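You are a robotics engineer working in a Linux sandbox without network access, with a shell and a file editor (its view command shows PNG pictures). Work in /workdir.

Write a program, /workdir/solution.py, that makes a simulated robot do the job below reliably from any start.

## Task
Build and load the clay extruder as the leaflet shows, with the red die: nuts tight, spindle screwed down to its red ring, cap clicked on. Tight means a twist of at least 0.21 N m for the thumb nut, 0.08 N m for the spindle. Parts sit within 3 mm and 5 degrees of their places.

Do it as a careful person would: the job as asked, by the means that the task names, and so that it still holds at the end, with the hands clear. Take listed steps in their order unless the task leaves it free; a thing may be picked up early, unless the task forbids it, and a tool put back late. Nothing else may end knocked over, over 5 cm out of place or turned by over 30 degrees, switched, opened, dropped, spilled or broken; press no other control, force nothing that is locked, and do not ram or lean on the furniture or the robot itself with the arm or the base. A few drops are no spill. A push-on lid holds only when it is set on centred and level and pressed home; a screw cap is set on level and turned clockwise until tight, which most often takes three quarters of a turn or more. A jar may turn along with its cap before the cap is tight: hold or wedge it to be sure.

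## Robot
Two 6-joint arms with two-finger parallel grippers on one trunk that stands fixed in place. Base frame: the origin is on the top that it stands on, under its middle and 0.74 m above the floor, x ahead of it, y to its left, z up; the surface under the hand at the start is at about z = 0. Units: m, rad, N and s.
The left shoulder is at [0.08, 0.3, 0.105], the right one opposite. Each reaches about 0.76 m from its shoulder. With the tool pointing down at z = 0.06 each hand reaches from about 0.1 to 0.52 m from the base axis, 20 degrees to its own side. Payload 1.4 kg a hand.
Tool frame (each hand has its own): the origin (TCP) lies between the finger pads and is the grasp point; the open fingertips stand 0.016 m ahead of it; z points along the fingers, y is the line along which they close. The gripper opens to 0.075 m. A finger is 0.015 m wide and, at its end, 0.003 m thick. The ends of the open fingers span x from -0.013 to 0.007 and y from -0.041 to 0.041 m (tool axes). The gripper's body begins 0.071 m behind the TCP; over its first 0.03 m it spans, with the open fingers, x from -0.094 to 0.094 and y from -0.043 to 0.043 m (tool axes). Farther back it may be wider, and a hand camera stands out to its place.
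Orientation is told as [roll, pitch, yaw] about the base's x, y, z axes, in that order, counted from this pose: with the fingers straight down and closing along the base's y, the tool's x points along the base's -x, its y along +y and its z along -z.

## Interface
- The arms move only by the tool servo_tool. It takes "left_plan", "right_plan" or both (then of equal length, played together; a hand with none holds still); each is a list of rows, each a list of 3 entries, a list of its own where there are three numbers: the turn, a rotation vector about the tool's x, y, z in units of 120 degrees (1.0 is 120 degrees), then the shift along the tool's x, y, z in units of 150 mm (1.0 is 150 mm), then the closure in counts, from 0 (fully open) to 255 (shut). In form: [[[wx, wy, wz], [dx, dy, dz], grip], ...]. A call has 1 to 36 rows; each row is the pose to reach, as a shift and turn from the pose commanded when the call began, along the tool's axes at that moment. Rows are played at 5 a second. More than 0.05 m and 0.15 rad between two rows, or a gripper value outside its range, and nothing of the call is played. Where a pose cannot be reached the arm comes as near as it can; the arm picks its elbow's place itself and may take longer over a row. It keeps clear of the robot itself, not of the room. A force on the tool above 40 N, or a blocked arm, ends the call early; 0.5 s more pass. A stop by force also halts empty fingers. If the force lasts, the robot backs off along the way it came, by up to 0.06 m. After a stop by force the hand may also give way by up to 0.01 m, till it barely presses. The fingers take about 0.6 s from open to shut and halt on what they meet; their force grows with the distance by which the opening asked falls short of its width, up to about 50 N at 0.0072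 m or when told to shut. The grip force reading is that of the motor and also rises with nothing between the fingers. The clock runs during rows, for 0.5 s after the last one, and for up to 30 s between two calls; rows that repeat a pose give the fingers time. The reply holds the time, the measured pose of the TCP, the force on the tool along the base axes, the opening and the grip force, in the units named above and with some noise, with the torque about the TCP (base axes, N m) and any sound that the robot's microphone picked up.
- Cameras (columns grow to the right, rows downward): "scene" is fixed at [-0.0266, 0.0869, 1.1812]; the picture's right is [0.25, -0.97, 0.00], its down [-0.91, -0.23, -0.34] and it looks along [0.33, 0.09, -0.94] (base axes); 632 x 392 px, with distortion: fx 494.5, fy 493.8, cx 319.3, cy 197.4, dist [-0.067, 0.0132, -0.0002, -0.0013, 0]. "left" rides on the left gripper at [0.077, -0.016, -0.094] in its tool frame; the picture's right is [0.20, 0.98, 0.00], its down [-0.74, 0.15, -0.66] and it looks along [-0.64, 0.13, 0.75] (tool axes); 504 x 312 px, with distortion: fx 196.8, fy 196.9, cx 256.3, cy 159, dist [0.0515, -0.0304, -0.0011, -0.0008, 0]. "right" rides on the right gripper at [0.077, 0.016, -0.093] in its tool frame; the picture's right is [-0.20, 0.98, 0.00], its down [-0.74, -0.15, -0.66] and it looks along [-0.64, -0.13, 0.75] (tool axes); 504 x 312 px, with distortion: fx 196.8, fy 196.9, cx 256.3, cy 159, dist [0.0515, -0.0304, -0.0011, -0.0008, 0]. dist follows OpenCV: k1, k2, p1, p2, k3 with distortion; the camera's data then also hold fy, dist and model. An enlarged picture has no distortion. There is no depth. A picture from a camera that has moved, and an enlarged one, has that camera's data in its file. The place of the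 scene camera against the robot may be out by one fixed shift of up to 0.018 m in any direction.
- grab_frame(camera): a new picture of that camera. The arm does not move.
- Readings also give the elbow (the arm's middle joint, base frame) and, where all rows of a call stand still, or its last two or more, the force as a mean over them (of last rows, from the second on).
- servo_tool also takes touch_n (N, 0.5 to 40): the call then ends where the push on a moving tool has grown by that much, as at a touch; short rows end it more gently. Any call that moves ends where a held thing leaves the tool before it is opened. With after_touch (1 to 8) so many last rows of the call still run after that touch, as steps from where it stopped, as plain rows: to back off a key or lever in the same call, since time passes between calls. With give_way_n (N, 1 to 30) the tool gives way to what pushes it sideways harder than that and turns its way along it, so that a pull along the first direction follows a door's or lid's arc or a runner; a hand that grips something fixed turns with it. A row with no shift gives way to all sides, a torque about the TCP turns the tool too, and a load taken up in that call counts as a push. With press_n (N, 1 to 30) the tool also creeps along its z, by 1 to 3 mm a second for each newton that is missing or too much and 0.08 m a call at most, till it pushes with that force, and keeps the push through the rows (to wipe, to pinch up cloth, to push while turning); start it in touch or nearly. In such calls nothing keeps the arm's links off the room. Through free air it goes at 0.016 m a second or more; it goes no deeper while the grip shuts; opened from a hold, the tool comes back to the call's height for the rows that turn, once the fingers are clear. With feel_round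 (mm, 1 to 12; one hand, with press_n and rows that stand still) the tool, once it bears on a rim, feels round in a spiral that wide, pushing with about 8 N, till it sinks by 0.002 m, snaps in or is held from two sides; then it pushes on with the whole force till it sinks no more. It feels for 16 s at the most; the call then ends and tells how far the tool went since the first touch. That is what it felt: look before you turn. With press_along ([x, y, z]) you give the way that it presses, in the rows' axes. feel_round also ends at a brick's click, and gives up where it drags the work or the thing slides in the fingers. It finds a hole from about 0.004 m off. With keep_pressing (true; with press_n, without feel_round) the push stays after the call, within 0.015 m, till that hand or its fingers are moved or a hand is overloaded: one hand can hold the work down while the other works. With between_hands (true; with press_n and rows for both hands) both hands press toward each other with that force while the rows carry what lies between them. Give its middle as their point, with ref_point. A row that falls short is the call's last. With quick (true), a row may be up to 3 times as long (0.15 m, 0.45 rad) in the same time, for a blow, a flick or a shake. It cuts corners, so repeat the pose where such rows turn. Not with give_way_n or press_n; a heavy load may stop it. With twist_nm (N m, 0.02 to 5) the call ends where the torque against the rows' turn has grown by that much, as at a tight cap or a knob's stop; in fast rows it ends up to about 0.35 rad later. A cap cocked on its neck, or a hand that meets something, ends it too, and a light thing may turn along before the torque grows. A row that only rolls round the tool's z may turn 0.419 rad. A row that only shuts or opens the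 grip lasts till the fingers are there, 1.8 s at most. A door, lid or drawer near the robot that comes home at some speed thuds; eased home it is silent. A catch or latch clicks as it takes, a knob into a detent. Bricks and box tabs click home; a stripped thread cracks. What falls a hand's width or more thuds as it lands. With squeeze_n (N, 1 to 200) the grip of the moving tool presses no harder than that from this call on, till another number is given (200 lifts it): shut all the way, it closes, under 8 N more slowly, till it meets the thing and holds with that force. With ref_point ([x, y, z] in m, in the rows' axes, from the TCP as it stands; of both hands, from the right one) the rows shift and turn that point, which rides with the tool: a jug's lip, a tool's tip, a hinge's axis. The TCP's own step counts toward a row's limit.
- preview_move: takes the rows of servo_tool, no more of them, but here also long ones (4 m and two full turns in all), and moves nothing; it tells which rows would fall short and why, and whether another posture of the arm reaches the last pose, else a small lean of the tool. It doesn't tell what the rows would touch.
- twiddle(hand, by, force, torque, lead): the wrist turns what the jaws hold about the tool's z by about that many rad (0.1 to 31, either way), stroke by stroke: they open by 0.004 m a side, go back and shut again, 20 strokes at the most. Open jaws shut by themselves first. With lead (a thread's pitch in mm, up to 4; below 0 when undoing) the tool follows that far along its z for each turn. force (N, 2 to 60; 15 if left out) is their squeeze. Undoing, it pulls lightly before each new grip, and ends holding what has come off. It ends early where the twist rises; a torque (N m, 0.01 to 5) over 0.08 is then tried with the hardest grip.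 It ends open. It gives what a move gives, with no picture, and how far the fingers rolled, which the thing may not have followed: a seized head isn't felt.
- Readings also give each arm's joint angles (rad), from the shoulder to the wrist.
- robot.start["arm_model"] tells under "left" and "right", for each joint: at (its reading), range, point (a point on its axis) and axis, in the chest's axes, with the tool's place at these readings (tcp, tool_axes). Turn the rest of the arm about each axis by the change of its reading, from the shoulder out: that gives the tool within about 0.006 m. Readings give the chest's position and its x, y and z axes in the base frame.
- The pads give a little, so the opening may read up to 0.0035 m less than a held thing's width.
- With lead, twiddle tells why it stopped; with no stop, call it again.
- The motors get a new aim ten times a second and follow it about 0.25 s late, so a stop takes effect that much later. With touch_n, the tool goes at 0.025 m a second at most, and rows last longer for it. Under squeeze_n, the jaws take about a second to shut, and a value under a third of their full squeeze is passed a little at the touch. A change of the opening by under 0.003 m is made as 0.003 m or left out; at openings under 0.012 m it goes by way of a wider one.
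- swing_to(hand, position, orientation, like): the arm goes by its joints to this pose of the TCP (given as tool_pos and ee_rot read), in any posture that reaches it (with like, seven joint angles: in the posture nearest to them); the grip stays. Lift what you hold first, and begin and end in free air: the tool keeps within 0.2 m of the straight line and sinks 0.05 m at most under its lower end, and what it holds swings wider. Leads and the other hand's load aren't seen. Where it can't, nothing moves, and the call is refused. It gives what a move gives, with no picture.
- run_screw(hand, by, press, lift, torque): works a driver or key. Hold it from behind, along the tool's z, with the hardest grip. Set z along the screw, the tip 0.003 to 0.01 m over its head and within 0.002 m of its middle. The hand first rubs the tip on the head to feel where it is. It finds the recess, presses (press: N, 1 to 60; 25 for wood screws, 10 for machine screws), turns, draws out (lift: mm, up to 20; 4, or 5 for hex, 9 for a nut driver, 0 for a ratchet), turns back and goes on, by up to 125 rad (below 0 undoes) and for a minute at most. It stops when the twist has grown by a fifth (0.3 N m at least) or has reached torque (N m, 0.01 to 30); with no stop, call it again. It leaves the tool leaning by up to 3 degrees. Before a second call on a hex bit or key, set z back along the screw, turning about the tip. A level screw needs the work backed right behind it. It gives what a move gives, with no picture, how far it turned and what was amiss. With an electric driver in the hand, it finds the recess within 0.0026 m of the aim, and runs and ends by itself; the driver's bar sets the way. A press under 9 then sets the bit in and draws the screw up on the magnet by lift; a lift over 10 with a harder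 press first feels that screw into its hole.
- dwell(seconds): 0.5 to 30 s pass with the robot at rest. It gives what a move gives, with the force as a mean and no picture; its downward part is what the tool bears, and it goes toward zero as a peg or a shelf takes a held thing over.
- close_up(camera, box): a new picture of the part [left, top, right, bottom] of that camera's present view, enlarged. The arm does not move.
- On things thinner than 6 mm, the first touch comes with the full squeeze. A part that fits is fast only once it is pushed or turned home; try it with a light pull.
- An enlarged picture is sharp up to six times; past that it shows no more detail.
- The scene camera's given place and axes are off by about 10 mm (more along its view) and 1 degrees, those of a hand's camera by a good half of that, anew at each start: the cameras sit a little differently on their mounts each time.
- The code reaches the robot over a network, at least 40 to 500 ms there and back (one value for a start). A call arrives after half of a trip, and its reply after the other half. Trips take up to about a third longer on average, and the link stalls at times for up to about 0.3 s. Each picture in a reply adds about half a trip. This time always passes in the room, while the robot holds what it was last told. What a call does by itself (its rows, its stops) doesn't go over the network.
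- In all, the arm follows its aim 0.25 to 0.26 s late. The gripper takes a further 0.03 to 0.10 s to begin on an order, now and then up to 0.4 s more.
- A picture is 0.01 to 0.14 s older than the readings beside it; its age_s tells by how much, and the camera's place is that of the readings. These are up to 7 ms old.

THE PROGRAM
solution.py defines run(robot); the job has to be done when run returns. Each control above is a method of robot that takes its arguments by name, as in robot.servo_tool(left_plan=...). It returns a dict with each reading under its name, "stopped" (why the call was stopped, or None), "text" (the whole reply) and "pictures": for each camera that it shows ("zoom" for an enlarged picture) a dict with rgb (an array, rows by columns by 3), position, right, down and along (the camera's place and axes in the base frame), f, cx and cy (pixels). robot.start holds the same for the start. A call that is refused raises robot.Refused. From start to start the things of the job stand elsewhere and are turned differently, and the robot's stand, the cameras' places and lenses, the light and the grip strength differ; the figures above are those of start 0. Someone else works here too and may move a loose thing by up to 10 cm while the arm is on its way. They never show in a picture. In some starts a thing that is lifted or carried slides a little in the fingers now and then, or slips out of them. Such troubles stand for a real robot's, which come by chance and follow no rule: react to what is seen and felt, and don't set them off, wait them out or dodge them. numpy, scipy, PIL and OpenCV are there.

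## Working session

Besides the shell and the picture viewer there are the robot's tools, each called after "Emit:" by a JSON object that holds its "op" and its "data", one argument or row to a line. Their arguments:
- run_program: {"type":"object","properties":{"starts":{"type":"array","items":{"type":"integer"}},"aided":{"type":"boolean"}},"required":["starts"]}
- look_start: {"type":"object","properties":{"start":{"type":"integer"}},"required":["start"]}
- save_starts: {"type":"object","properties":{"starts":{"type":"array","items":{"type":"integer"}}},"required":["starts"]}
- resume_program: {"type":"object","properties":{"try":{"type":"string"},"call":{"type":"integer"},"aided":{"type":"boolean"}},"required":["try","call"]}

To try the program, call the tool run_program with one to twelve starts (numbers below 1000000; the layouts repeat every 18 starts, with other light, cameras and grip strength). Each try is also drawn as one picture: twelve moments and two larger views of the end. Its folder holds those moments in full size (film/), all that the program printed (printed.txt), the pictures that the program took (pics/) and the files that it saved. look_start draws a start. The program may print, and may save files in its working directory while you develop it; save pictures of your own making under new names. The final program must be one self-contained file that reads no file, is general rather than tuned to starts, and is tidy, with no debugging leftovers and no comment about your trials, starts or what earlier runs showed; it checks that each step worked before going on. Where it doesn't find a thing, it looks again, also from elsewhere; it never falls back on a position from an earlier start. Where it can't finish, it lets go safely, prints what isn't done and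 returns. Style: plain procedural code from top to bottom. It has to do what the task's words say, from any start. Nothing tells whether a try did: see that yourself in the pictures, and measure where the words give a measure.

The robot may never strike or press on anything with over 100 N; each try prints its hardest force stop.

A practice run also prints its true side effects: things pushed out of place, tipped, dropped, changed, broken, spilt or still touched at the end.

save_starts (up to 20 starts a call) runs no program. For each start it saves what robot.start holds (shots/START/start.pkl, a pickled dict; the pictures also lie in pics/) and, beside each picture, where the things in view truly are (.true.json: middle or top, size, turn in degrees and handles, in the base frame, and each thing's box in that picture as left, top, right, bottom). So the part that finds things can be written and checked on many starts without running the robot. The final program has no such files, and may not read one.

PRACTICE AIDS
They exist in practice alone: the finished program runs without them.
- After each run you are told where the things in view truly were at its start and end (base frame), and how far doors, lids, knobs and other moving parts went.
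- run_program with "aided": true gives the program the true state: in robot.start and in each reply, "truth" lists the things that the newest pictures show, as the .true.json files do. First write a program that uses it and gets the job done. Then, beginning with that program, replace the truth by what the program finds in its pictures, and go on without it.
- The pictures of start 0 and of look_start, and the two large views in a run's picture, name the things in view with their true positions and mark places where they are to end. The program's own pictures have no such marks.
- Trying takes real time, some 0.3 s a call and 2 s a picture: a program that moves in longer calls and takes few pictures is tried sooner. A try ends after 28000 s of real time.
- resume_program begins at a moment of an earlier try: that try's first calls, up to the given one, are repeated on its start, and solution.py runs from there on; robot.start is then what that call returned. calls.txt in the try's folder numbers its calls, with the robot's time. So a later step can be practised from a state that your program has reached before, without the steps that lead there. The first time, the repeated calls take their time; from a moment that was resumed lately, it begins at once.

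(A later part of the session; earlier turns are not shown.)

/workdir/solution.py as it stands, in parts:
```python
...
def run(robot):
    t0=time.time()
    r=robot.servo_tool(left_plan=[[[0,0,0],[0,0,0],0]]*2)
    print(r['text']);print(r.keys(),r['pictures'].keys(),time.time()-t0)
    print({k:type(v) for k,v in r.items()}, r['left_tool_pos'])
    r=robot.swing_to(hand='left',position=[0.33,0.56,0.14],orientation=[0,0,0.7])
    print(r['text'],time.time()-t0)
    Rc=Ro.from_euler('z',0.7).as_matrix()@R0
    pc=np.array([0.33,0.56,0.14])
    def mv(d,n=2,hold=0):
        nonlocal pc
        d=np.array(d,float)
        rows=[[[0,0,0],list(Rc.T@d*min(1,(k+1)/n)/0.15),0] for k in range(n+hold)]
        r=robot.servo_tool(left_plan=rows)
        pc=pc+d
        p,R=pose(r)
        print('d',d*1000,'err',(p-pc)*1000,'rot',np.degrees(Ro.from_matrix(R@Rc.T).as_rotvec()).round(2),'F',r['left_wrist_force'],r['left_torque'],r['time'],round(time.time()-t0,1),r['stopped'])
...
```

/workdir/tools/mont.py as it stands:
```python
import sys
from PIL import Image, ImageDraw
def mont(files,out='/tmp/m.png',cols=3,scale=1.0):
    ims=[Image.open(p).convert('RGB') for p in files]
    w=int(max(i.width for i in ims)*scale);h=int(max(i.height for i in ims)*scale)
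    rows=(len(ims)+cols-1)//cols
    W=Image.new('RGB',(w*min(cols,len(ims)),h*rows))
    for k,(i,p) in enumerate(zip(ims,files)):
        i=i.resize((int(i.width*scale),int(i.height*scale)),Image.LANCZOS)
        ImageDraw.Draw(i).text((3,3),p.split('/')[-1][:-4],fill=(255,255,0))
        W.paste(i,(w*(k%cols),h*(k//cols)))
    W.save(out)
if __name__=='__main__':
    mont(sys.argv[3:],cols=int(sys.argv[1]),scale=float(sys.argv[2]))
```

```bash
cd /workdir; cat > kin.py <<'E'
import numpy as np
from scipy.spatial.transform import Rotation as Ro
np.set_printoptions(precision=4,suppress=True,linewidth=170)
R0=np.diag([-1.,1,-1])
def rot(v): return Ro.from_rotvec(v).as_matrix()
def rv(R): return Ro.from_matrix(R).as_rotvec()
def Rz(a): return rot([0,0,a])
def Ry(a): return rot([0,a,0])
def Rx(a): return rot([a,0,0])
# my joints: q0 yaw(+z), q1 shoulder, q2 elbow, q3 wrist pitch, q4 side tilt (+x, 0 centre), q5 roll (+z up)
LO=np.array([-2.5,-1.53589,0.03491,-1.53589,-1.53589,-2.05949]);HI=np.array([2.5,2.05949,3.05433,1.53589,1.53589,2.05949])
def myq(hand,q):
    s=1 if hand=='left' else -1
    return np.array([-s*q[0],q[1],q[3],q[4],s*(q[5]-np.pi/2),s*q[6]])
def fk(y0,q,frames=False):
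    R=Rz(q[0]);p=np.array([.06,y0,.105]);P=[p];A=[np.array([0,0,1.])]
    p=p+R@[.02,0,0];P.append(p);A.append(R[:,1]);R=R@Ry(q[1])
    p=p+R@[0,0,.264];P.append(p);A.append(R[:,1]);R=R@Ry(q[2]-np.pi/2)
    p=p+R@[.245,0,.06];P.append(p);A.append(R[:,1]);R=R@Ry(q[3]-np.pi/2)
    p=p+R@[0,0,-.074];P.append(p);A.append(R[:,0]);R=R@Rx(q[4]);P.append(p);A.append(R[:,2]);R=R@Rz(q[5])
    p=p+R@[-.044,0,-.1663]
    if frames: return p,R@R0,np.array(P),np.array(A)
    return p,R@R0
def ik(y0,p,R):
    W=p-.044*R[:,0]-.1663*R[:,2]-[.06,y0,.105]
    q0=np.arctan2(W[1],W[0]);M=Rz(-q0)@R@R0
    pitch,q4,q5=Ro.from_matrix(M).as_euler('YXZ')
    x=np.hypot(W[0],W[1])-.02+.074*np.sin(pitch);z=W[2]+.074*np.cos(pitch)
    L=np.hypot(.245,.06);d=np.hypot(x,z)
    c=(d*d-.264**2-L*L)/(2*.264*L)
    if abs(c)>1: return None
    e=np.arccos(c)
    q1=np.arctan2(x,z)-np.arctan2(L*np.sin(e),.264+L*c)
    q2=e+np.arctan2(.06,.245)
    return np.array([q0,q1,q2,pitch+np.pi-q1-q2,q4,q5])
def margin(q): return -9 if q is None else min((q-LO).min(),(HI-q).min())
def pose(r,h='left'):
    return np.array(r[h+'_tool_pos']), Ro.from_euler('xyz',r[h+'_ee_rot']).as_matrix()@R0
E
cat > /tmp/k.py <<'E'
import sys;sys.path.insert(0,'/workdir')
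from kin import *
import pickle
for s in [2,7,13,9]:
  d=pickle.load(open(f'/workdir/shots/{s}/start.pkl','rb'))
  for h,y0 in [('left',.3),('right',-.3)]:
    q=myq(h,d[h+'_joint angles']);p,R=fk(y0,q);p2,R2=pose(d,h)
    print(q,(p-p2)*1000,rv(R@R2.T),ik(y0,p2,R2)-q)
print(ik(.3,np.array([.33,.56,.14]),Rz(.7)@R0))
for x in [.25,.3,.35,.4,.45,.5,.55]:
  print('x',x,end=': ')
  for t in [0,5,10,15,20,30,45,60]:
    zs=[z for z in np.arange(0,.5,.002) if margin(ik(.3,np.array([x,.3,z]),Ry(-np.radians(t))@R0))>0.0]
    print(t,f'{min(zs):.3f}-{max(zs):.3f}' if zs else None,end='  ')
  print()
for yaw in [0,30,60,90,115]:
    zs=[z for z in np.arange(0,.5,.002) if margin(ik(.3,np.array([.35,.3,z]),Rz(np.radians(yaw))@R0))>0.0]
    print(yaw,max(zs))
E
python3 /tmp/k.py
```

```text
[ 1.091   0.349   1.456   1.318  -0.0158 -1.07  ] [-0.4516 -0.0818  0.05  ] [-0.0003  0.0002 -0.0003] [-0.001   0.0008 -0.001  -0.0002 -0.      0.0012]
[ 0.009   0.449   1.274   1.438   0.0118 -0.017 ] [ 0.0715 -0.1557  0.1124] [-0.0005 -0.0014  0.001 ] [ 0.      0.0011 -0.0008  0.0011  0.0006 -0.001 ]
[-0.028   0.286   1.281   1.503   0.1272  0.054 ] [-0.1573 -0.416  -0.0816] [-0.0008 -0.0004 -0.0003] [ 0.0009  0.0011 -0.0016  0.0009  0.0008 -0.0006]
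[ 0.01    0.454   1.285   1.422   0.0158 -0.016 ] [ 0.0689  0.2177 -0.3749] [-0.0005  0.0007 -0.001 ] [-0.0007 -0.0009 -0.0004  0.0006  0.0005  0.0017]
[0.012  0.227  1.286  1.595  0.0942 0.154 ] [-0.1753 -0.2553 -0.0429] [-0.0009 -0.0008  0.0014] [ 0.0001  0.0014 -0.0018  0.001   0.0009 -0.0016]
[ 0.009   0.452   1.286   1.422   0.0118 -0.016 ] [-0.0724 -0.0884 -0.0528] [-0.0005 -0.0004  0.    ] [ 0.      0.0007 -0.0012  0.0009  0.0005 -0.    ]
[-0.01    0.44    1.325   1.384  -0.0118  0.017 ] [-0.0947  0.5041 -0.402 ] [ 0.0013  0.0006 -0.    ] [-0.0007 -0.0001 -0.0015  0.001  -0.0013  0.0007]
[-1.03    0.03    1.801   1.325  -0.0092  1.016 ] [-0.1799  0.2539  0.1386] [ 0.0004 -0.0006 -0.0009] [ 0.0006  0.001  -0.0004 -0.0007 -0.0007  0.0003]
[ 0.7595  0.6226  0.9448  1.5742  0.     -0.0595]
x 0.25: 0 0.000-0.178  5 0.000-0.194  10 0.000-0.210  15 0.000-0.228  20 0.000-0.246  30 0.000-0.286  45 0.000-0.356  60 0.032-0.432  
x 0.3: 0 0.000-0.178  5 0.000-0.198  10 0.000-0.216  15 0.000-0.236  20 0.000-0.258  30 0.000-0.302  45 0.000-0.372  60 0.026-0.446  
x 0.35: 0 0.000-0.170  5 0.000-0.192  10 0.000-0.214  15 0.000-0.236  20 0.000-0.260  30 0.000-0.306  45 0.000-0.378  60 0.000-0.450  
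x 0.4: 0 0.000-0.152  5 0.000-0.178  10 0.000-0.202  15 0.000-0.228  20 0.000-0.252  30 0.000-0.302  45 0.000-0.374  60 0.000-0.444  
x 0.45: 0 0.000-0.120  5 0.000-0.150  10 0.000-0.178  15 0.000-0.206  20 0.000-0.234  30 0.000-0.286  45 0.000-0.362  60 0.000-0.428  
x 0.5: 0 0.000-0.066  5 0.000-0.104  10 0.000-0.140  15 0.000-0.172  20 0.000-0.202  30 0.000-0.260  45 0.000-0.336  60 0.000-0.406  
x 0.55: 0 None  5 0.000-0.014  10 0.000-0.068  15 0.000-0.112  20 0.000-0.150  30 0.000-0.214  45 0.000-0.298  60 0.000-0.376  
0 0.17
30 0.17200000000000001
60 0.17400000000000002
90 0.178
115 0.18
```

```bash
cd /workdir; sed -i 's/position=\[0.33,0.56,0.14\]/position=[0.30,0.52,0.14]/; s/pc=np.array(\[0.33,0.56,0.14\])/pc=np.array([0.30,0.52,0.14])/; /print(r\[.text.\]);print(r.keys/d; /print({k:type/d' solution.py
```

```text
(no output)
```

Emit:
{"op": "run_program", "data": {
  "starts": [2]
}}

```text
start 2: the program ran to its end; ended at 55 s after 49 calls; force stops 0; side effects: none; picture: runs/005_start2/film.png
truly, at the start (base frame, m): strap die middle [0.124, 0.472, 0.008], turned 78.0 degrees; extruder barrel middle [0.462, 0.355, 0.043], turned -130.0 degrees; clay slug middle [0.481, 0.197, 0.015], turned 161.0 degrees; clay slug middle [0.421, 0.54, 0.015], turned 60.0 degrees; piston middle [0.39, 0.443, 0.018], turned 134.0 degrees; crosshead middle [0.2, 0.082, 0.007], turned -30.0 degrees; wing handle middle [0.195, 0.252, 0.009], turned 11.0 degrees; thumb nut middle [0.401, -0.053, 0.008], turned -60.0 degrees; thumb nut middle [0.498, 0.135, 0.008], turned 173.0 degrees; spindle middle [0.47, 0.032, 0.013], turned 49.0 degrees; lock cap middle [0.349, -0.047, 0.009], turned 28.0 degrees; coil die middle [0.265, 0.61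, 0.008], turned -70.0 degrees; long ware board middle [0.48, -0.2, 0.006], turned -88.0 degrees; star die middle [0.255, 0.43, 0.008], turned -70.0 degrees; bagged clay middle [0.45, 0.85, 0.043], turned -94.0 degrees; spindle block middle [0.425, 0.1, 0.017], turned -90.0 degrees
truly, at the end (base frame, m): strap die middle [0.124, 0.472, 0.008], turned 78.0 degrees; extruder barrel middle [0.462, 0.355, 0.043], turned -130.0 degrees; clay slug middle [0.481, 0.197, 0.015], turned 161.0 degrees; clay slug middle [0.421, 0.54, 0.015], turned 60.0 degrees; piston middle [0.39, 0.443, 0.018], turned 134.0 degrees; crosshead middle [0.2, 0.082, 0.007], turned -30.0 degrees; wing handle middle [0.195, 0.252, 0.009], turned 11.0 degrees; thumb nut middle [0.401, -0.053, 0.008], turned -60.0 degrees; thumb nut middle [0.498, 0.135, 0.008], turned 173.0 degrees; spindle middle [0.47, 0.032, 0.013], turned 49.0 degrees; lock cap middle [0.349, -0.047, 0.009], turned 28.0 degrees; coil die middle [0.265, 0.61, 0.008], turned -70.0 degrees; star die middle [0.255, 0.43, 0.008], turned -70.0 degrees; long ware board middle [0.48, -0.2, 0.006], turned -88.0 degrees; leaflet middle [0.655, 0.506, 0.133], turned -91.0 degrees; bagged clay middle [0.45, 0.85, 0.043], turned -94.0 degrees
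5  7.5] rot [-0.14 -0.72  0.51] F [0.8, -1.1, 1.2] [-0.07, -0.02, 0.07] 48.0 9.8 None
d [-0. -0. -3.] err [ 1.3 -3.5  6.7] rot [-0.18 -0.68  0.51] F [0.6, -0.2, 1.2] [-0.09, 0.04, 0.04] 49.2 10.1 None
d [ 0.  0. 15.] err [ 3.1 -2.   0.8] rot [ 0.31 -1.16  0.4 ] F [-2.9, -3.6, -1.8] [0.01, -0.06, 0.03] 50.3 10.3 None
time: 50.3
left_tool_pos: [0.3031, 0.518, 0.1408]
left_ee_rot: [-0.009, -0.019, 0.707]
left_wrist_force: [-2.9, -3.6, -1.8]
left_torque: [0.01, -0.06, 0.03]
left_finger_gap: 0.0749
left_grip_force: 0.0
left_joint angles: [-0.733, 0.37, 0.0, 1.319, 1.433, 1.56, -0.024]
left_elbow: [0.146, 0.3771, 0.351]
right_tool_pos: [0.397, -0.2939, 0.1254]
right_ee_rot: [0.012, 0.021, -0.007]
right_wrist_force: [-0.3, 0.1, 1.0]
right_torque: [-0.03, -0.03, 0.01]
right_finger_gap: 0.0749
right_grip_force: 0.0
right_joint angles: [0.009, 0.449, 0.0, 1.274, 1.438, 1.559, 0.017]
right_elbow: [0.195, -0.299, 0.3429]
left joints allow a turn about the tool's z of: [2.094, -2.094]
chest position: [-0.0, 0.0001, 0.1051]
chest axes: [[1.0, 0.0, 0.0], [0.0, 1.0, 0.0], [0.0, 0.0, 1.0]]
time: 54.2
left_tool_pos: [0.3018, 0.517, 0.1411]
left_ee_rot: [-0.009, -0.012, 0.709]
left_wrist_force: [-2.2, -3.4, -1.3]
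left_mean force: [-2.7, -3.0, -2.16]
left_torque: [-0.01, -0.06, 0.04]
left_finger_gap: 0.0749
left_grip_force: 0.0
left_joint angles: [-0.733, 0.37, 0.0, 1.319, 1.44, 1.56, -0.024]
left_elbow: [0.146, 0.3771, 0.351]
right_tool_pos: [0.397, -0.294, 0.1254]
right_ee_rot: [0.012, 0.021, -0.007]
right_wrist_force: [-0.5, -0.6, 0.0]
right_mean force: [-0.21, 0.0, 0.0]
right_torque: [0.02, -0.03, 0.01]
right_finger_gap: 0.0749
right_grip_force: 0.0
right_joint angles: [0.009, 0.449, 0.0, 1.274, 1.438, 1.559, 0.017]
right_elbow: [0.195, -0.299, 0.3429]
chest position: [-0.0, 0.0001, 0.1051]
chest axes: [[1.0, 0.0, 0.0], [0.0, 1.0, 0.0], [0.0, 0.0, 1.0]]
left hand would fall short: row 1 (row 1: joint 4 at its end (1 is at the shoulder); short by 0.131 m and 0.0 rad; no clear posture reaches the last pose from here; it does with the tool turned by [0.332, -0.401, 0.0] rad about the base axes)
taken dict_keys(['stopped', 'text', 'taken', 'pictures']) 0.291978120803833
4.47 times; it has an f, cx and cy of its own (313, 504, 3) 0.22705602645874023
{'position': array([0.2538, 0.4566, 0.2313]), 'right': array([-0.7909,  0.6118, -0.0127]), 'down': array([0.4505, 0.5962, 0.6646]), 'along': array([ 0.4142,  0.52  , -0.747 ]), 'f': 880.2, 'cx': 279.6, 'cy': 173.9, 'age_s': 0.087}
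```

```bash
cd /workdir; cat $(ls -d runs/*/ | tail -1)/printed.txt | grep -v '^right\|^chest'
```

```text
time: 2.3
left_tool_pos: [0.3019, 0.5218, 0.1424]
left_ee_rot: [-0.01, -0.035, 0.613]
left_wrist_force: [-2.6, -2.5, -1.5]
left_torque: [0.01, -0.05, -0.01]
left_finger_gap: 0.0749
left_grip_force: 0.0
left_joint angles: [-0.733, 0.363, 0.0, 1.321, 1.424, 1.557, -0.12]
left_elbow: [0.1439, 0.3759, 0.352]
d [0. 0. 0.] err [ 2.1 -2.1  2.6] rot [ 0.35 -1.5  -0.98] F [-1.7, -2.3, -1.7] [-0.01, -0.09, -0.03] 3.4 0.7 None
d [-30.  -0.  -0.] err [ 3.8 -3.7 -4.2] rot [-1.47  0.48  0.81] F [3.6, 1.7, 1.2] [-0.05, -0.03, 0.06] 4.5 0.9 None
d [3. 0. 0.] err [ 0.5 -3.9 -3.6] rot [-1.32  0.31  0.41] F [1.9, 1.6, 1.3] [-0.09, 0.01, 0.01] 5.6 1.1 None
d [3. 0. 0.] err [-2.  -4.2 -3.6] rot [-1.32  0.31  0.29] F [-1.2, -0.8, -0.5] [-0.06, -0.01, 0.01] 6.8 1.5 None
d [3. 0. 0.] err [-4.5 -4.6 -3.2] rot [-1.32  0.31  0.18] F [-2.2, -2.3, -2.3] [-0.04, 0.02, 0.01] 7.8 1.7 None
d [3. 0. 0.] err [-4.5 -2.6  0. ] rot [-0.71 -0.22  0.12] F [-3.6, -2.9, -1.4] [-0.04, -0.04, 0.0] 9.0 1.9 None
d [3. 0. 0.] err [-4.3 -1.9  2. ] rot [-0.34 -0.66 -0.23] F [-3.3, -2.9, -1.8] [-0.02, -0.06, -0.1] 10.1 2.1 None
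d [3. 0. 0.] err [-3.7 -2.2  1.5] rot [-0.27 -0.75 -0.29] F [-4.1, -2.7, -2.9] [-0.01, -0.04, -0.02] 11.2 2.3 None
d [12.  0.  0.] err [-2.  -0.1  1.2] rot [ 0.22 -1.16 -0.41] F [-2.8, -2.4, -2.1] [0.0, -0.07, 0.0] 12.3 2.6 None
d [-3. -0. -0.] err [1.3 0.2 1.7] rot [ 0.22 -1.24 -0.29] F [-2.1, -1.9, -1.8] [-0.03, -0.07, 0.0] 13.4 2.8 None
d [-3. -0. -0.] err [3.8 0.8 1.7] rot [ 0.29 -1.33 -0.12] F [-1.0, 0.9, 0.3] [0.02, -0.06, 0.0] 14.5 3.0 None
d [-3. -0. -0.] err [5.2 0.2 0.2] rot [ 0.08 -0.98 -0.  ] F [2.6, 1.4, 1.0] [-0.01, -0.04, 0.01] 15.6 3.2 None
d [-3. -0. -0.] err [ 6.  -0.1 -1.4] rot [-0.34 -0.66  0.06] F [2.2, 2.1, 1.2] [-0.03, -0.03, 0.06] 16.8 3.4 None
d [-3. -0. -0.] err [ 5.4 -1.  -4.2] rot [-0.78 -0.14  0.4 ] F [3.7, 3.0, 1.0] [-0.04, -0.04, 0.04] 17.9 3.7 None
d [15.  0.  0.] err [-1.3  0.1  2. ] rot [ 0.22 -1.24 -0.29] F [-3.8, -2.5, -0.9] [-0.01, -0.03, -0.06] 18.9 3.9 None
d [ -0. -30.  -0.] err [ 0.8  0.7 -4.6] rot [-1.48  0.71 -0.79] F [3.4, 2.9, 1.8] [-0.04, -0.02, -0.04] 20.1 4.1 None
d [0. 3. 0.] err [ 0.3 -2.  -3.6] rot [-1.37  0.57 -0.28] F [2.4, 2.3, -0.4] [-0.01, -0.01, -0.01] 21.2 4.4 None
d [0. 3. 0.] err [-0.2 -4.  -3.5] rot [-1.37  0.65 -0.22] F [-0.4, -0.8, -0.9] [-0.05, -0.01, -0.01] 22.3 4.6 None
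d [0. 3. 0.] err [-0.4 -6.7 -3.5] rot [-1.29  0.64 -0.11] F [-1.7, -1.1, -1.8] [-0.06, -0.02, 0.01] 23.4 4.8 None
d [0. 3. 0.] err [-0.3 -6.3 -1.6] rot [-0.96  0.24  0.35] F [-0.8, -2.3, -1.5] [-0.07, -0.03, 0.04] 24.5 5.1 None
d [0. 3. 0.] err [-0.8 -6.6 -0.1] rot [-0.7  -0.06  0.4 ] F [-2.4, -2.2, -2.7] [-0.04, -0.04, 0.03] 25.6 5.3 None
d [0. 3. 0.] err [ 0.1 -6.5  1.7] rot [-0.29 -0.55  0.4 ] F [-2.8, -3.6, -2.0] [-0.02, 0.0, 0.04] 26.7 5.5 None
d [ 0. 12.  0.] err [ 1.9 -4.2  1. ] rot [-0.03 -0.93  0.57] F [-2.9, -2.7, -2.2] [0.01, -0.09, 0.01] 27.8 5.7 None
d [-0. -3. -0.] err [ 2.3 -0.9  1.5] rot [ 0.04 -1.02  0.4 ] F [-1.3, -2.0, -1.4] [0.0, -0.08, 0.02] 28.9 6.0 None
d [-0. -3. -0.] err [3.4 1.1 1.6] rot [ 0.11 -1.11  0.17] F [0.8, -0.2, 0.6] [-0.01, -0.04, -0.02] 30.1 6.2 None
d [-0. -3. -0.] err [3.1 3.6 1. ] rot [ 0.01 -0.89  0.11] F [1.1, 1.2, 1.2] [-0.04, -0.01, -0.06] 31.2 6.4 None
d [-0. -3. -0.] err [ 2.4  4.3 -0.8] rot [-0.3  -0.63 -0.  ] F [1.9, 3.0, 1.0] [-0.07, -0.03, -0.03] 32.3 6.6 None
d [-0. -3. -0.] err [ 1.8  3.4 -3.5] rot [-0.81 -0.01 -0.28] F [2.2, 3.0, 1.5] [-0.03, -0.06, -0.05] 33.4 6.8 None
d [ 0. 15.  0.] err [ 2.  -4.3  1.3] rot [ 0.04 -0.94  0.4 ] F [-2.2, -2.9, -2.2] [-0.03, -0.05, 0.05] 34.5 7.1 None
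d [ -0.  -0. -30.] err [-0.  -5.3  8.8] rot [-0.59 -0.28  0.4 ] F [-0.5, 0.2, 2.0] [-0.06, 0.02, 0.04] 35.6 7.3 None
d [0. 0. 3.] err [ 2.4 -3.1  5. ] rot [-0.07 -0.81  0.4 ] F [0.3, -0.5, -0.4] [-0.06, -0.06, 0.05] 36.8 7.5 None
d [0. 0. 3.] err [ 2.2 -3.2  2.1] rot [-0.1  -0.76  0.4 ] F [-2.2, -2.4, -0.3] [-0.03, -0.04, 0.04] 37.9 7.7 None
d [0. 0. 3.] err [ 2.2 -3.2 -0.3] rot [-0.1  -0.76  0.4 ] F [-2.8, -3.5, -2.0] [0.01, -0.07, 0.04] 39.0 7.9 None
d [0. 0. 3.] err [ 2.  -3.3 -0.6] rot [-0.1  -0.76  0.4 ] F [-2.0, -2.4, -2.1] [-0.01, -0.04, 0.05] 40.1 8.2 None
d [0. 0. 3.] err [ 1.6 -3.3 -0.9] rot [-0.1  -0.76  0.4 ] F [-3.1, -2.9, -2.1] [0.0, -0.07, 0.0] 41.4 8.4 None
d [0. 0. 3.] err [ 2.  -3.2 -0.3] rot [-0.07 -0.81  0.4 ] F [-2.6, -2.9, -3.0] [-0.01, -0.08, 0.05] 42.5 8.7 None
d [ 0.  0. 12.] err [ 3.1 -2.3  1.1] rot [ 0.3  -1.33  0.39] F [-3.5, -4.0, -1.2] [0.02, -0.06, 0.03] 43.6 8.9 None
d [-0. -0. -3.] err [ 2.2 -3.   4.3] rot [ 0.16 -1.07  0.4 ] F [-0.8, -2.8, 0.5] [-0.04, -0.04, 0.05] 44.7 9.1 None
d [-0. -0. -3.] err [ 2.3 -2.9  7.2] rot [ 0.16 -1.07  0.4 ] F [0.3, 0.5, 0.9] [-0.04, -0.02, 0.04] 45.8 9.4 None
d [-0. -0. -3.] err [ 1.4 -3.5  7.9] rot [-0.03 -0.85  0.4 ] F [1.1, 0.0, 1.0] [-0.06, -0.01, 0.02] 46.9 9.6 None
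d [-0. -0. -3.] err [ 1.2 -3.5  7.5] rot [-0.14 -0.72  0.51] F [0.8, -1.1, 1.2] [-0.07, -0.02, 0.07] 48.0 9.8 None
d [-0. -0. -3.] err [ 1.3 -3.5  6.7] rot [-0.18 -0.68  0.51] F [0.6, -0.2, 1.2] [-0.09, 0.04, 0.04] 49.2 10.1 None
d [ 0.  0. 15.] err [ 3.1 -2.   0.8] rot [ 0.31 -1.16  0.4 ] F [-2.9, -3.6, -1.8] [0.01, -0.06, 0.03] 50.3 10.3 None
time: 50.3
left_tool_pos: [0.3031, 0.518, 0.1408]
left_ee_rot: [-0.009, -0.019, 0.707]
left_wrist_force: [-2.9, -3.6, -1.8]
left_torque: [0.01, -0.06, 0.03]
left_finger_gap: 0.0749
left_grip_force: 0.0
left_joint angles: [-0.733, 0.37, 0.0, 1.319, 1.433, 1.56, -0.024]
left_elbow: [0.146, 0.3771, 0.351]
left joints allow a turn about the tool's z of: [2.094, -2.094]
time: 54.2
left_tool_pos: [0.3018, 0.517, 0.1411]
left_ee_rot: [-0.009, -0.012, 0.709]
left_wrist_force: [-2.2, -3.4, -1.3]
left_mean force: [-2.7, -3.0, -2.16]
left_torque: [-0.01, -0.06, 0.04]
left_finger_gap: 0.0749
left_grip_force: 0.0
left_joint angles: [-0.733, 0.37, 0.0, 1.319, 1.44, 1.56, -0.024]
left_elbow: [0.146, 0.3771, 0.351]
left hand would fall short: row 1 (row 1: joint 4 at its end (1 is at the shoulder); short by 0.131 m and 0.0 rad; no clear posture reaches the last pose from here; it does with the tool turned by [0.332, -0.401, 0.0] rad about the base axes)
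taken dict_keys(['stopped', 'text', 'taken', 'pictures']) 0.291978120803833
4.47 times; it has an f, cx and cy of its own (313, 504, 3) 0.22705602645874023
{'position': array([0.2538, 0.4566, 0.2313]), 'right': array([-0.7909,  0.6118, -0.0127]), 'down': array([0.4505, 0.5962, 0.6646]), 'along': array([ 0.4142,  0.52  , -0.747 ]), 'f': 880.2, 'cx': 279.6, 'cy': 173.9, 'age_s': 0.087}
```

```bash
cd /workdir; cat >> kin.py <<'E'
class Arm:
    def __init__(s,robot,hand):
        s.robot=robot;s.h=hand;s.y0=.3 if hand=='left' else -.3;s.grip=0;s.r=robot.start
        s.pc,s.Rc=pose(s.r,hand)
    def sync(s,p,R):
        s.r=s.robot.swing_to(hand=s.h,position=list(map(float,p)),orientation=list(map(float,Ro.from_matrix(R@R0).as_euler('xyz'))))
        s.pc,s.Rc=np.array(p,float),R
    def q(s): return ik(s.y0,*pose(s.r,s.h))
    def qc(s): return ik(s.y0,s.pc,s.Rc)
    def pose(s): return pose(s.r,s.h)
    def play(s,poses,**kw):
        for i in range(0,len(poses),36):
            ch=poses[i:i+36]
            rows=[[list(rv(s.Rc.T@x[1])/np.radians(120)),list(s.Rc.T@(x[0]-s.pc)/.15),int(x[2]) if len(x)>2 else s.grip] for x in ch]
            s.r=s.robot.servo_tool(**{s.h+'_plan':rows},**kw)
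            s.pc,s.Rc=ch[-1][:2];s.grip=rows[-1][2]
            if s.r['stopped']: print('STOPPED',s.r['stopped']);break
        return s.r
    def jpath(s,q0,q1,dp=.03,dr=.12):
        for n in range(1,200):
            P=[fk(s.y0,q0+(q1-q0)*k/n) for k in range(n+1)]
            if all(np.linalg.norm(a[0]-b[0])<dp and np.linalg.norm(rv(a[1].T@b[1]))<dr for a,b in zip(P,P[1:])): return P[1:]
    def jmove(s,q,hold=0,**kw):
        P=s.jpath(s.qc(),q,**kw);return s.play(P+[P[-1]]*hold)
E
cat > solution.py <<'E'
import sys,pickle;sys.path.insert(0,'/workdir')
from kin import *
def run(robot):
    a=Arm(robot,'left')
    a.sync([0.25,0.55,0.2],Rz(.9)@Ry(-.35)@R0)
    q0=a.qc();print(q0)
    log=[]
    def go(q,hold=0):
        r=a.jmove(q,hold);log.append((q,a.q(),r['left_wrist_force'],r['left_torque'],r['time']))
    # all joints together, slow staircase
    seq=[-.08,-.04]+list(np.arange(-.04,.03,.004))+list(np.arange(.03,-.04,-.004))
    for d in seq: go(q0+d*np.array([1,1,-1,-1,1,1]))
    rng=np.random.default_rng(0)
    for k in range(60): go(q0+rng.uniform(-.06,.06,6))
    for k in range(40): go(q0+rng.uniform(-.06,.06,6),2)
    pickle.dump(log,open('log.pkl','wb'))
E
```

```text
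(no output)
```

Emit:
{"op": "run_program", "data": {
  "starts": [2]
}}

```text
start 2: the program ran to its end; ended at 160 s after 139 calls; force stops 0; side effects: none; picture: runs/006_start2/film.png
truly, at the start (base frame, m): strap die middle [0.124, 0.472, 0.008], turned 78.0 degrees; extruder barrel middle [0.462, 0.355, 0.043], turned -130.0 degrees; clay slug middle [0.481, 0.197, 0.015], turned 161.0 degrees; clay slug middle [0.421, 0.54, 0.015], turned 60.0 degrees; piston middle [0.39, 0.443, 0.018], turned 134.0 degrees; crosshead middle [0.2, 0.082, 0.007], turned -30.0 degrees; wing handle middle [0.195, 0.252, 0.009], turned 11.0 degrees; thumb nut middle [0.401, -0.053, 0.008], turned -60.0 degrees; thumb nut middle [0.498, 0.135, 0.008], turned 173.0 degrees; spindle middle [0.47, 0.032, 0.013], turned 49.0 degrees; lock cap middle [0.349, -0.047, 0.009], turned 28.0 degrees; coil die middle [0.265, 0.61, 0.008], turned -70.0 degrees; long ware board middle [0.48, -0.2, 0.006], turned -88.0 degrees; star die middle [0.255, 0.43, 0.008], turned -70.0 degrees; bagged clay middle [0.45, 0.85, 0.043], turned -94.0 degrees; spindle block middle [0.425, 0.1, 0.017], turned -90.0 degrees
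truly, at the end (base frame, m): strap die middle [0.124, 0.472, 0.008], turned 78.0 degrees; extruder barrel middle [0.462, 0.355, 0.043], turned -130.0 degrees; clay slug middle [0.481, 0.197, 0.015], turned 161.0 degrees; clay slug middle [0.421, 0.54, 0.015], turned 60.0 degrees; piston middle [0.39, 0.443, 0.018], turned 134.0 degrees; crosshead middle [0.2, 0.082, 0.007], turned -30.0 degrees; wing handle middle [0.195, 0.252, 0.009], turned 11.0 degrees; thumb nut middle [0.401, -0.053, 0.008], turned -60.0 degrees; thumb nut middle [0.498, 0.135, 0.008], turned 173.0 degrees; spindle middle [0.47, 0.032, 0.013], turned 49.0 degrees; lock cap middle [0.349, -0.047, 0.009], turned 28.0 degrees; long ware board middle [0.48, -0.2, 0.006], turned -88.0 degrees; coil die middle [0.265, 0.61, 0.008], turned -70.0 degrees; star die middle [0.255, 0.43, 0.008], turned -70.0 degrees; bagged clay middle [0.45, 0.85, 0.043], turned -94.0 degrees; spindle block middle [0.425, 0.1, 0.017], turned -90.0 degrees
[ 0.922   0.0425  1.4787  1.2704 -0.0076 -0.0207]
```

```bash
cd /workdir; ls $(ls -d runs/*/ | tail -1); python3 -c "import matplotlib; print(matplotlib.__version__)"
```

```text
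calls.txt
film
film.png
log.pkl
pics
printed.txt
solution.pyTraceback (most recent call last):
  File "<string>", line 1, in <module>
    import matplotlib; print(matplotlib.__version__)
    ^^^^^^^^^^^^^^^^^
ModuleNotFoundError: No module named 'matplotlib'
```

```bash
cd /workdir; cat > /tmp/k.py <<'E'
import pickle,numpy as np
np.set_printoptions(precision=1,suppress=True,linewidth=170)
L=pickle.load(open('runs/006_start2/log.pkl','rb'))
qc=np.array([l[0] for l in L]);q=np.array([l[1] for l in L])
e=(q-qc)*1000
for i in list(range(0,38,1)): print(i,e[i],(q[i]-q[i-1])*1000)
d=np.diff(qc,axis=0,prepend=qc[:1])*1000
for lo,hi in [(39,99),(99,139)]:
  for j in range(6):
    for s in (1,-1):
        m=(d[lo:hi,j]*s>40)
        print(j,s,m.sum(),'mean %.1f sd %.1f'%(e[lo:hi][m,j].mean(),e[lo:hi][m,j].std()),end=' | ')
    print()
E
python3 /tmp/k.py
```

```text
0 [  3.5   7.9  -6.  -22.5  20.6  17.7] [-103.   -68.4   38.1   59.3  -99.3  -44.4]
1 [-10.1 -12.2  20.2  15.4 -10.  -12.1] [ 26.3  19.9 -13.8  -2.1   9.4  10.2]
2 [ -7.5 -10.1  17.6  16.9 -10.9 -11.9] [ 2.7  2.1 -2.5  1.5 -0.8  0.3]
3 [ -9.  -10.8  17.7  19.4 -13.2 -16.3] [ 2.5  3.3 -4.  -1.5  1.7 -0.4]
4 [ -8.3 -11.4  17.   20.  -11.4 -13.2] [ 4.7  3.5 -4.7 -3.4  5.8  7.1]
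5 [-11.1  -9.2  14.2  23.3 -12.1  -9.6] [ 1.1  6.1 -6.8 -0.7  3.2  7.6]
6 [ -9.6 -11.1  14.4  17.5 -10.4 -12. ] [ 5.6  2.1 -3.8 -9.7  5.8  1.6]
7 [ -9.6 -15.5  20.5  12.6 -12.8 -13. ] [ 4.  -0.4  2.1 -8.9  1.5  3. ]
8 [ -9.1 -15.9  22.5  14.9 -14.7 -16.5] [ 4.5  3.6 -2.  -1.7  2.2  0.5]
9 [ -9.  -13.5  19.9  16.6 -12.  -12. ] [ 4.1  6.4 -6.7 -2.2  6.7  8.5]
10 [ -6.6 -11.1  16.2  20.7 -14.  -12.6] [ 6.4  6.4 -7.6  0.1  2.1  3.4]
11 [ -7.5  -8.8  13.7  22.9 -14.8 -12.9] [ 3.1  6.2 -6.6 -1.9  3.1  3.7]
12 [ -6.6  -8.7  12.3  24.  -16.3 -14.8] [ 4.9  4.1 -5.4 -2.9  2.5  2.1]
13 [ -7.4 -11.4  14.3  18.4 -15.8 -13.2] [ 3.2  1.3 -1.9 -9.6  4.5  5.6]
14 [ -5.6 -16.2  18.5  16.9 -15.9 -11.3] [ 5.8 -0.8  0.1 -5.5  3.9  5.9]
15 [ -6.2 -12.4  17.9  18.6 -17.4 -13.8] [ 3.4  7.8 -4.5 -2.3  2.5  1.5]
16 [ -6.6  -9.1  10.6  20.5 -18.7 -12.6] [  3.6   7.4 -11.3  -2.1   2.7   5.2]
17 [ -8.7  -8.9  10.3  21.5 -10.3 -10. ] [ 1.9  4.2 -4.3 -3.  12.3  6.7]
18 [ -6.1 -14.2  14.2  15.8 -16.  -15.4] [ 6.6 -1.2 -0.1 -9.6 -1.7 -1.5]
19 [ -7.2 -16.4  16.9  16.4 -15.5 -12.8] [ 2.9  1.8 -1.4 -3.4  4.5  6.6]
20 [ -5.8 -19.8  19.9  14.8 -16.6 -12.4] [ 3.4 -1.5  1.  -3.6  0.9  2.4]
21 [ -2.3 -13.6  14.1  12.5 -12.4  -7.9] [-0.5  2.2 -1.8  1.7  0.2  0.5]
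22 [  0.8  -8.3   8.2   9.  -10.8  -4.9] [-0.9  1.4 -1.9  0.5 -2.4 -1.1]
23 [ 1.7 -5.4  6.2  4.1 -7.1 -1.7] [-3.2 -1.2  2.1 -0.9 -0.3 -0.8]
24 [ 5.7 -1.5  2.3  0.1 -4.1  2.2] [ 0.1 -0.1  0.1  0.  -1.  -0.1]
25 [ 8.6  2.2 -1.3 -3.9 -1.4  5.5] [-1.2 -0.3  0.4 -0.  -1.3 -0.8]
26 [ 6.   6.  -5.5 -7.5  4.1 11. ] [-6.6 -0.2 -0.2  0.4  1.6  1.5]
27 [  7.5  10.6 -11.1 -10.6   5.2  12.6] [-2.4  0.7 -1.5  0.9 -2.9 -2.4]
28 [ 10.4  14.7 -15.1 -12.7   9.6  14.8] [-1.1  0.1 -0.   1.9  0.3 -1.8]
29 [  6.9  16.3 -15.1 -17.3  13.3  12.7] [-7.5 -2.4  4.  -0.6 -0.3 -6.1]
30 [  2.3  21.  -13.9 -18.2  17.3  16.3] [-8.6  0.6  5.2  3.2 -0.  -0.4]
31 [  6.8  25.2 -18.9 -12.3  13.2  11.3] [ 0.5  0.3 -1.   9.8 -8.1 -9. ]
32 [  8.3  22.6 -16.8 -15.8  15.   14.8] [-2.5 -6.6  6.1  0.5 -2.2 -0.5]
33 [  5.6  28.6 -21.8 -11.6  14.2  12.8] [-6.7  2.  -1.1  8.2 -4.8 -6. ]
34 [  5.8  19.5 -12.6 -17.7  17.8  15.7] [ -3.8 -13.2  13.3  -2.1  -0.4  -1.1]
35 [  9.8  21.9 -13.9 -20.3  12.2  12.1] [ 0.  -1.6  2.6  1.4 -9.6 -7.6]
36 [  6.9  24.1 -16.2 -15.1  13.9  13.9] [-6.9 -1.8  1.8  9.2 -2.3 -2.1]
37 [  5.   23.8 -18.1  -8.7  14.7  13. ] [-6.  -4.3  2.1 10.4 -3.2 -4.9]
0 1 16 mean -4.6 sd 1.7 | 0 -1 18 mean 6.5 sd 2.3 | 
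1 1 16 mean -13.9 sd 3.8 | 1 -1 15 mean 19.9 sd 3.4 | 
2 1 17 mean -13.6 sd 3.7 | 2 -1 19 mean 14.7 sd 4.4 | 
3 1 15 mean -23.0 sd 3.0 | 3 -1 13 mean 23.3 sd 3.5 | 
4 1 9 mean -20.6 sd 2.6 | 4 -1 13 mean 17.9 sd 3.1 | 
5 1 12 mean -19.7 sd 3.2 | 5 -1 14 mean 18.7 sd 3.5 | 
0 1 7 mean -4.7 sd 2.6 | 0 -1 11 mean 7.1 sd 1.7 | 
1 1 8 mean -12.4 sd 4.6 | 1 -1 8 mean 18.6 sd 4.7 | 
2 1 9 mean -15.5 sd 3.3 | 2 -1 6 mean 14.3 sd 3.4 | 
3 1 8 mean -16.4 sd 2.4 | 3 -1 7 mean 19.8 sd 2.4 | 
4 1 11 mean -14.9 sd 2.5 | 4 -1 9 mean 15.0 sd 3.1 | 
5 1 10 mean -14.4 sd 2.5 | 5 -1 8 mean 12.3 sd 2.0 | 
```

```bash
cd /workdir; cat >> kin.py <<'E'
def project(c,X):
    X=np.atleast_2d(X)-c['position'];x=X@c['right']/(X@c['along']);y=X@c['down']/(X@c['along'])
    if 'dist' in c:
        k1,k2,p1,p2,k3=c['dist'];r2=x*x+y*y;g=1+k1*r2+k2*r2*r2
        x,y=x*g+2*p1*x*y+p2*(r2+2*x*x),y*g+p1*(r2+2*y*y)+2*p2*x*y
    return np.stack([c['cx']+c['f']*x,c['cy']+c.get('fy',c['f'])*y],-1)
def camof(p,R,hand):
    s=1 if hand=='left' else -1
    return dict(position=p+R@[.077,-.016*s,-.094],right=R@[.2*s,.98,0],down=R@[-.74,.15*s,-.66],along=R@[-.64,.13*s,.75],f=196.8,cx=256.3,cy=159)
E
cat > solution.py <<'E'
import sys,pickle;sys.path.insert(0,'/workdir')
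from kin import *
def run(robot):
    a=Arm(robot,'left')
    a.sync([0.22,0.55,0.24],Rz(.9)@Ry(-.45)@R0)
    log=[]
    for b in ([260,100,380,175],[290,105,410,180]):
        z=robot.close_up(camera='scene',box=b)
    rng=np.random.default_rng(1)
    S=np.array([.35,.3,.08])
    n=0
    while n<40:
        az=rng.uniform(-1.3,1.3);d=rng.uniform(.02,.14);z=rng.uniform(.225,.3)
        p=np.array([.35-d*np.cos(az),.3-d*np.sin(az),z])
        R=Rz(az+rng.uniform(-.3,.3))@Ry(-rng.uniform(.0,.55))@Rx(rng.uniform(-.4,.4))@R0
        q=ik(.3,p,R)
        if margin(q)<.05: continue
        c=camof(p,R,'left')
        u=project(c,np.array([[.29,.2,0],[.41,.2,0],[.41,.4,0],[.29,.4,0],[.35,.245,.13],[.35,.355,.13]]))
        if u.min()<0 or u[:,0].max()>504 or u[:,1].max()>240: continue
        if min(x[0][2] for x in a.jpath(a.qc(),q))<.215: continue
        r=a.jmove(q,2);n+=1
        if r['stopped']: break
        lo=u.min(0)-8;hi=u.max(0)+8
        z=robot.close_up(camera='left',box=[int(max(lo[0],0)),int(max(lo[1],0)),int(min(hi[0],504)),int(min(hi[1],312))])['pictures']['zoom']
        log.append((q,r,z))
    z=robot.close_up(camera='left',box=[0,0,504,312]);print(z['text'],{k:v for k,v in z['pictures']['zoom'].items() if k!='rgb'})
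    robot.grab_frame(camera='left')
    pickle.dump(log,open('log.pkl','wb'))
E
```

```text
(no output)
```

Emit:
{"op": "run_program", "data": {
  "starts": [2]
}}

```text
start 2: the program ran to its end; ended at 121 s after 85 calls; force stops 0; side effects: none; picture: runs/007_start2/film.png
truly, at the start (base frame, m): strap die middle [0.124, 0.472, 0.008], turned 78.0 degrees; extruder barrel middle [0.462, 0.355, 0.043], turned -130.0 degrees; clay slug middle [0.481, 0.197, 0.015], turned 161.0 degrees; clay slug middle [0.421, 0.54, 0.015], turned 60.0 degrees; piston middle [0.39, 0.443, 0.018], turned 134.0 degrees; crosshead middle [0.2, 0.082, 0.007], turned -30.0 degrees; wing handle middle [0.195, 0.252, 0.009], turned 11.0 degrees; thumb nut middle [0.401, -0.053, 0.008], turned -60.0 degrees; thumb nut middle [0.498, 0.135, 0.008], turned 173.0 degrees; spindle middle [0.47, 0.032, 0.013], turned 49.0 degrees; lock cap middle [0.349, -0.047, 0.009], turned 28.0 degrees; coil die middle [0.265, 0.61, 0.008], turned -70.0 degrees; long ware board middle [0.48, -0.2, 0.006], turned -88.0 degrees; star die middle [0.255, 0.43, 0.008], turned -70.0 degrees; bagged clay middle [0.45, 0.85, 0.043], turned -94.0 degrees; spindle block middle [0.425, 0.1, 0.017], turned -90.0 degrees
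truly, at the end (base frame, m): strap die middle [0.124, 0.472, 0.008], turned 78.0 degrees; extruder barrel middle [0.462, 0.355, 0.043], turned -130.0 degrees; clay slug middle [0.481, 0.197, 0.015], turned 161.0 degrees; clay slug middle [0.421, 0.54, 0.015], turned 60.0 degrees; piston middle [0.39, 0.443, 0.018], turned 134.0 degrees; crosshead middle [0.2, 0.082, 0.007], turned -30.0 degrees; wing handle middle [0.195, 0.252, 0.009], turned 11.0 degrees; thumb nut middle [0.401, -0.053, 0.008], turned -60.0 degrees; thumb nut middle [0.498, 0.135, 0.008], turned 173.0 degrees; spindle middle [0.47, 0.032, 0.013], turned 49.0 degrees; lock cap middle [0.349, -0.047, 0.009], turned 28.0 degrees; long ware board middle [0.48, -0.2, 0.006], turned -88.0 degrees; spindle block middle [0.425, 0.1, 0.017], turned -90.0 degrees; star die middle [0.255, 0.43, 0.008], turned -70.0 degrees
0.90 times; it has an f, cx and cy of its own {'position': array([0.2837, 0.1225, 0.3328]), 'right': array([-0.9305, -0.1135, -0.3482]), 'down': array([-0.3055,  0.7649,  0.567 ]), 'along': array([ 0.2021,  0.634 , -0.7464]), 'f': 178.1, 'cx': 259.8, 'cy': 159.2, 'age_s': 0.105}
```

```bash
cd /workdir; D=$(ls -d runs/*/ | tail -1); ls $D/pics | tail -5; python3 tools/mont.py 3 1 $(ls $D/pics/*zoom.png | head -10) $(ls $D/pics/*zoom.png | tail -1) $(ls $D/pics/*left.png | tail -1)
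```

```text
102_zoom.png
103_zoom.json
103_zoom.png
104_left.json
104_left.png
```

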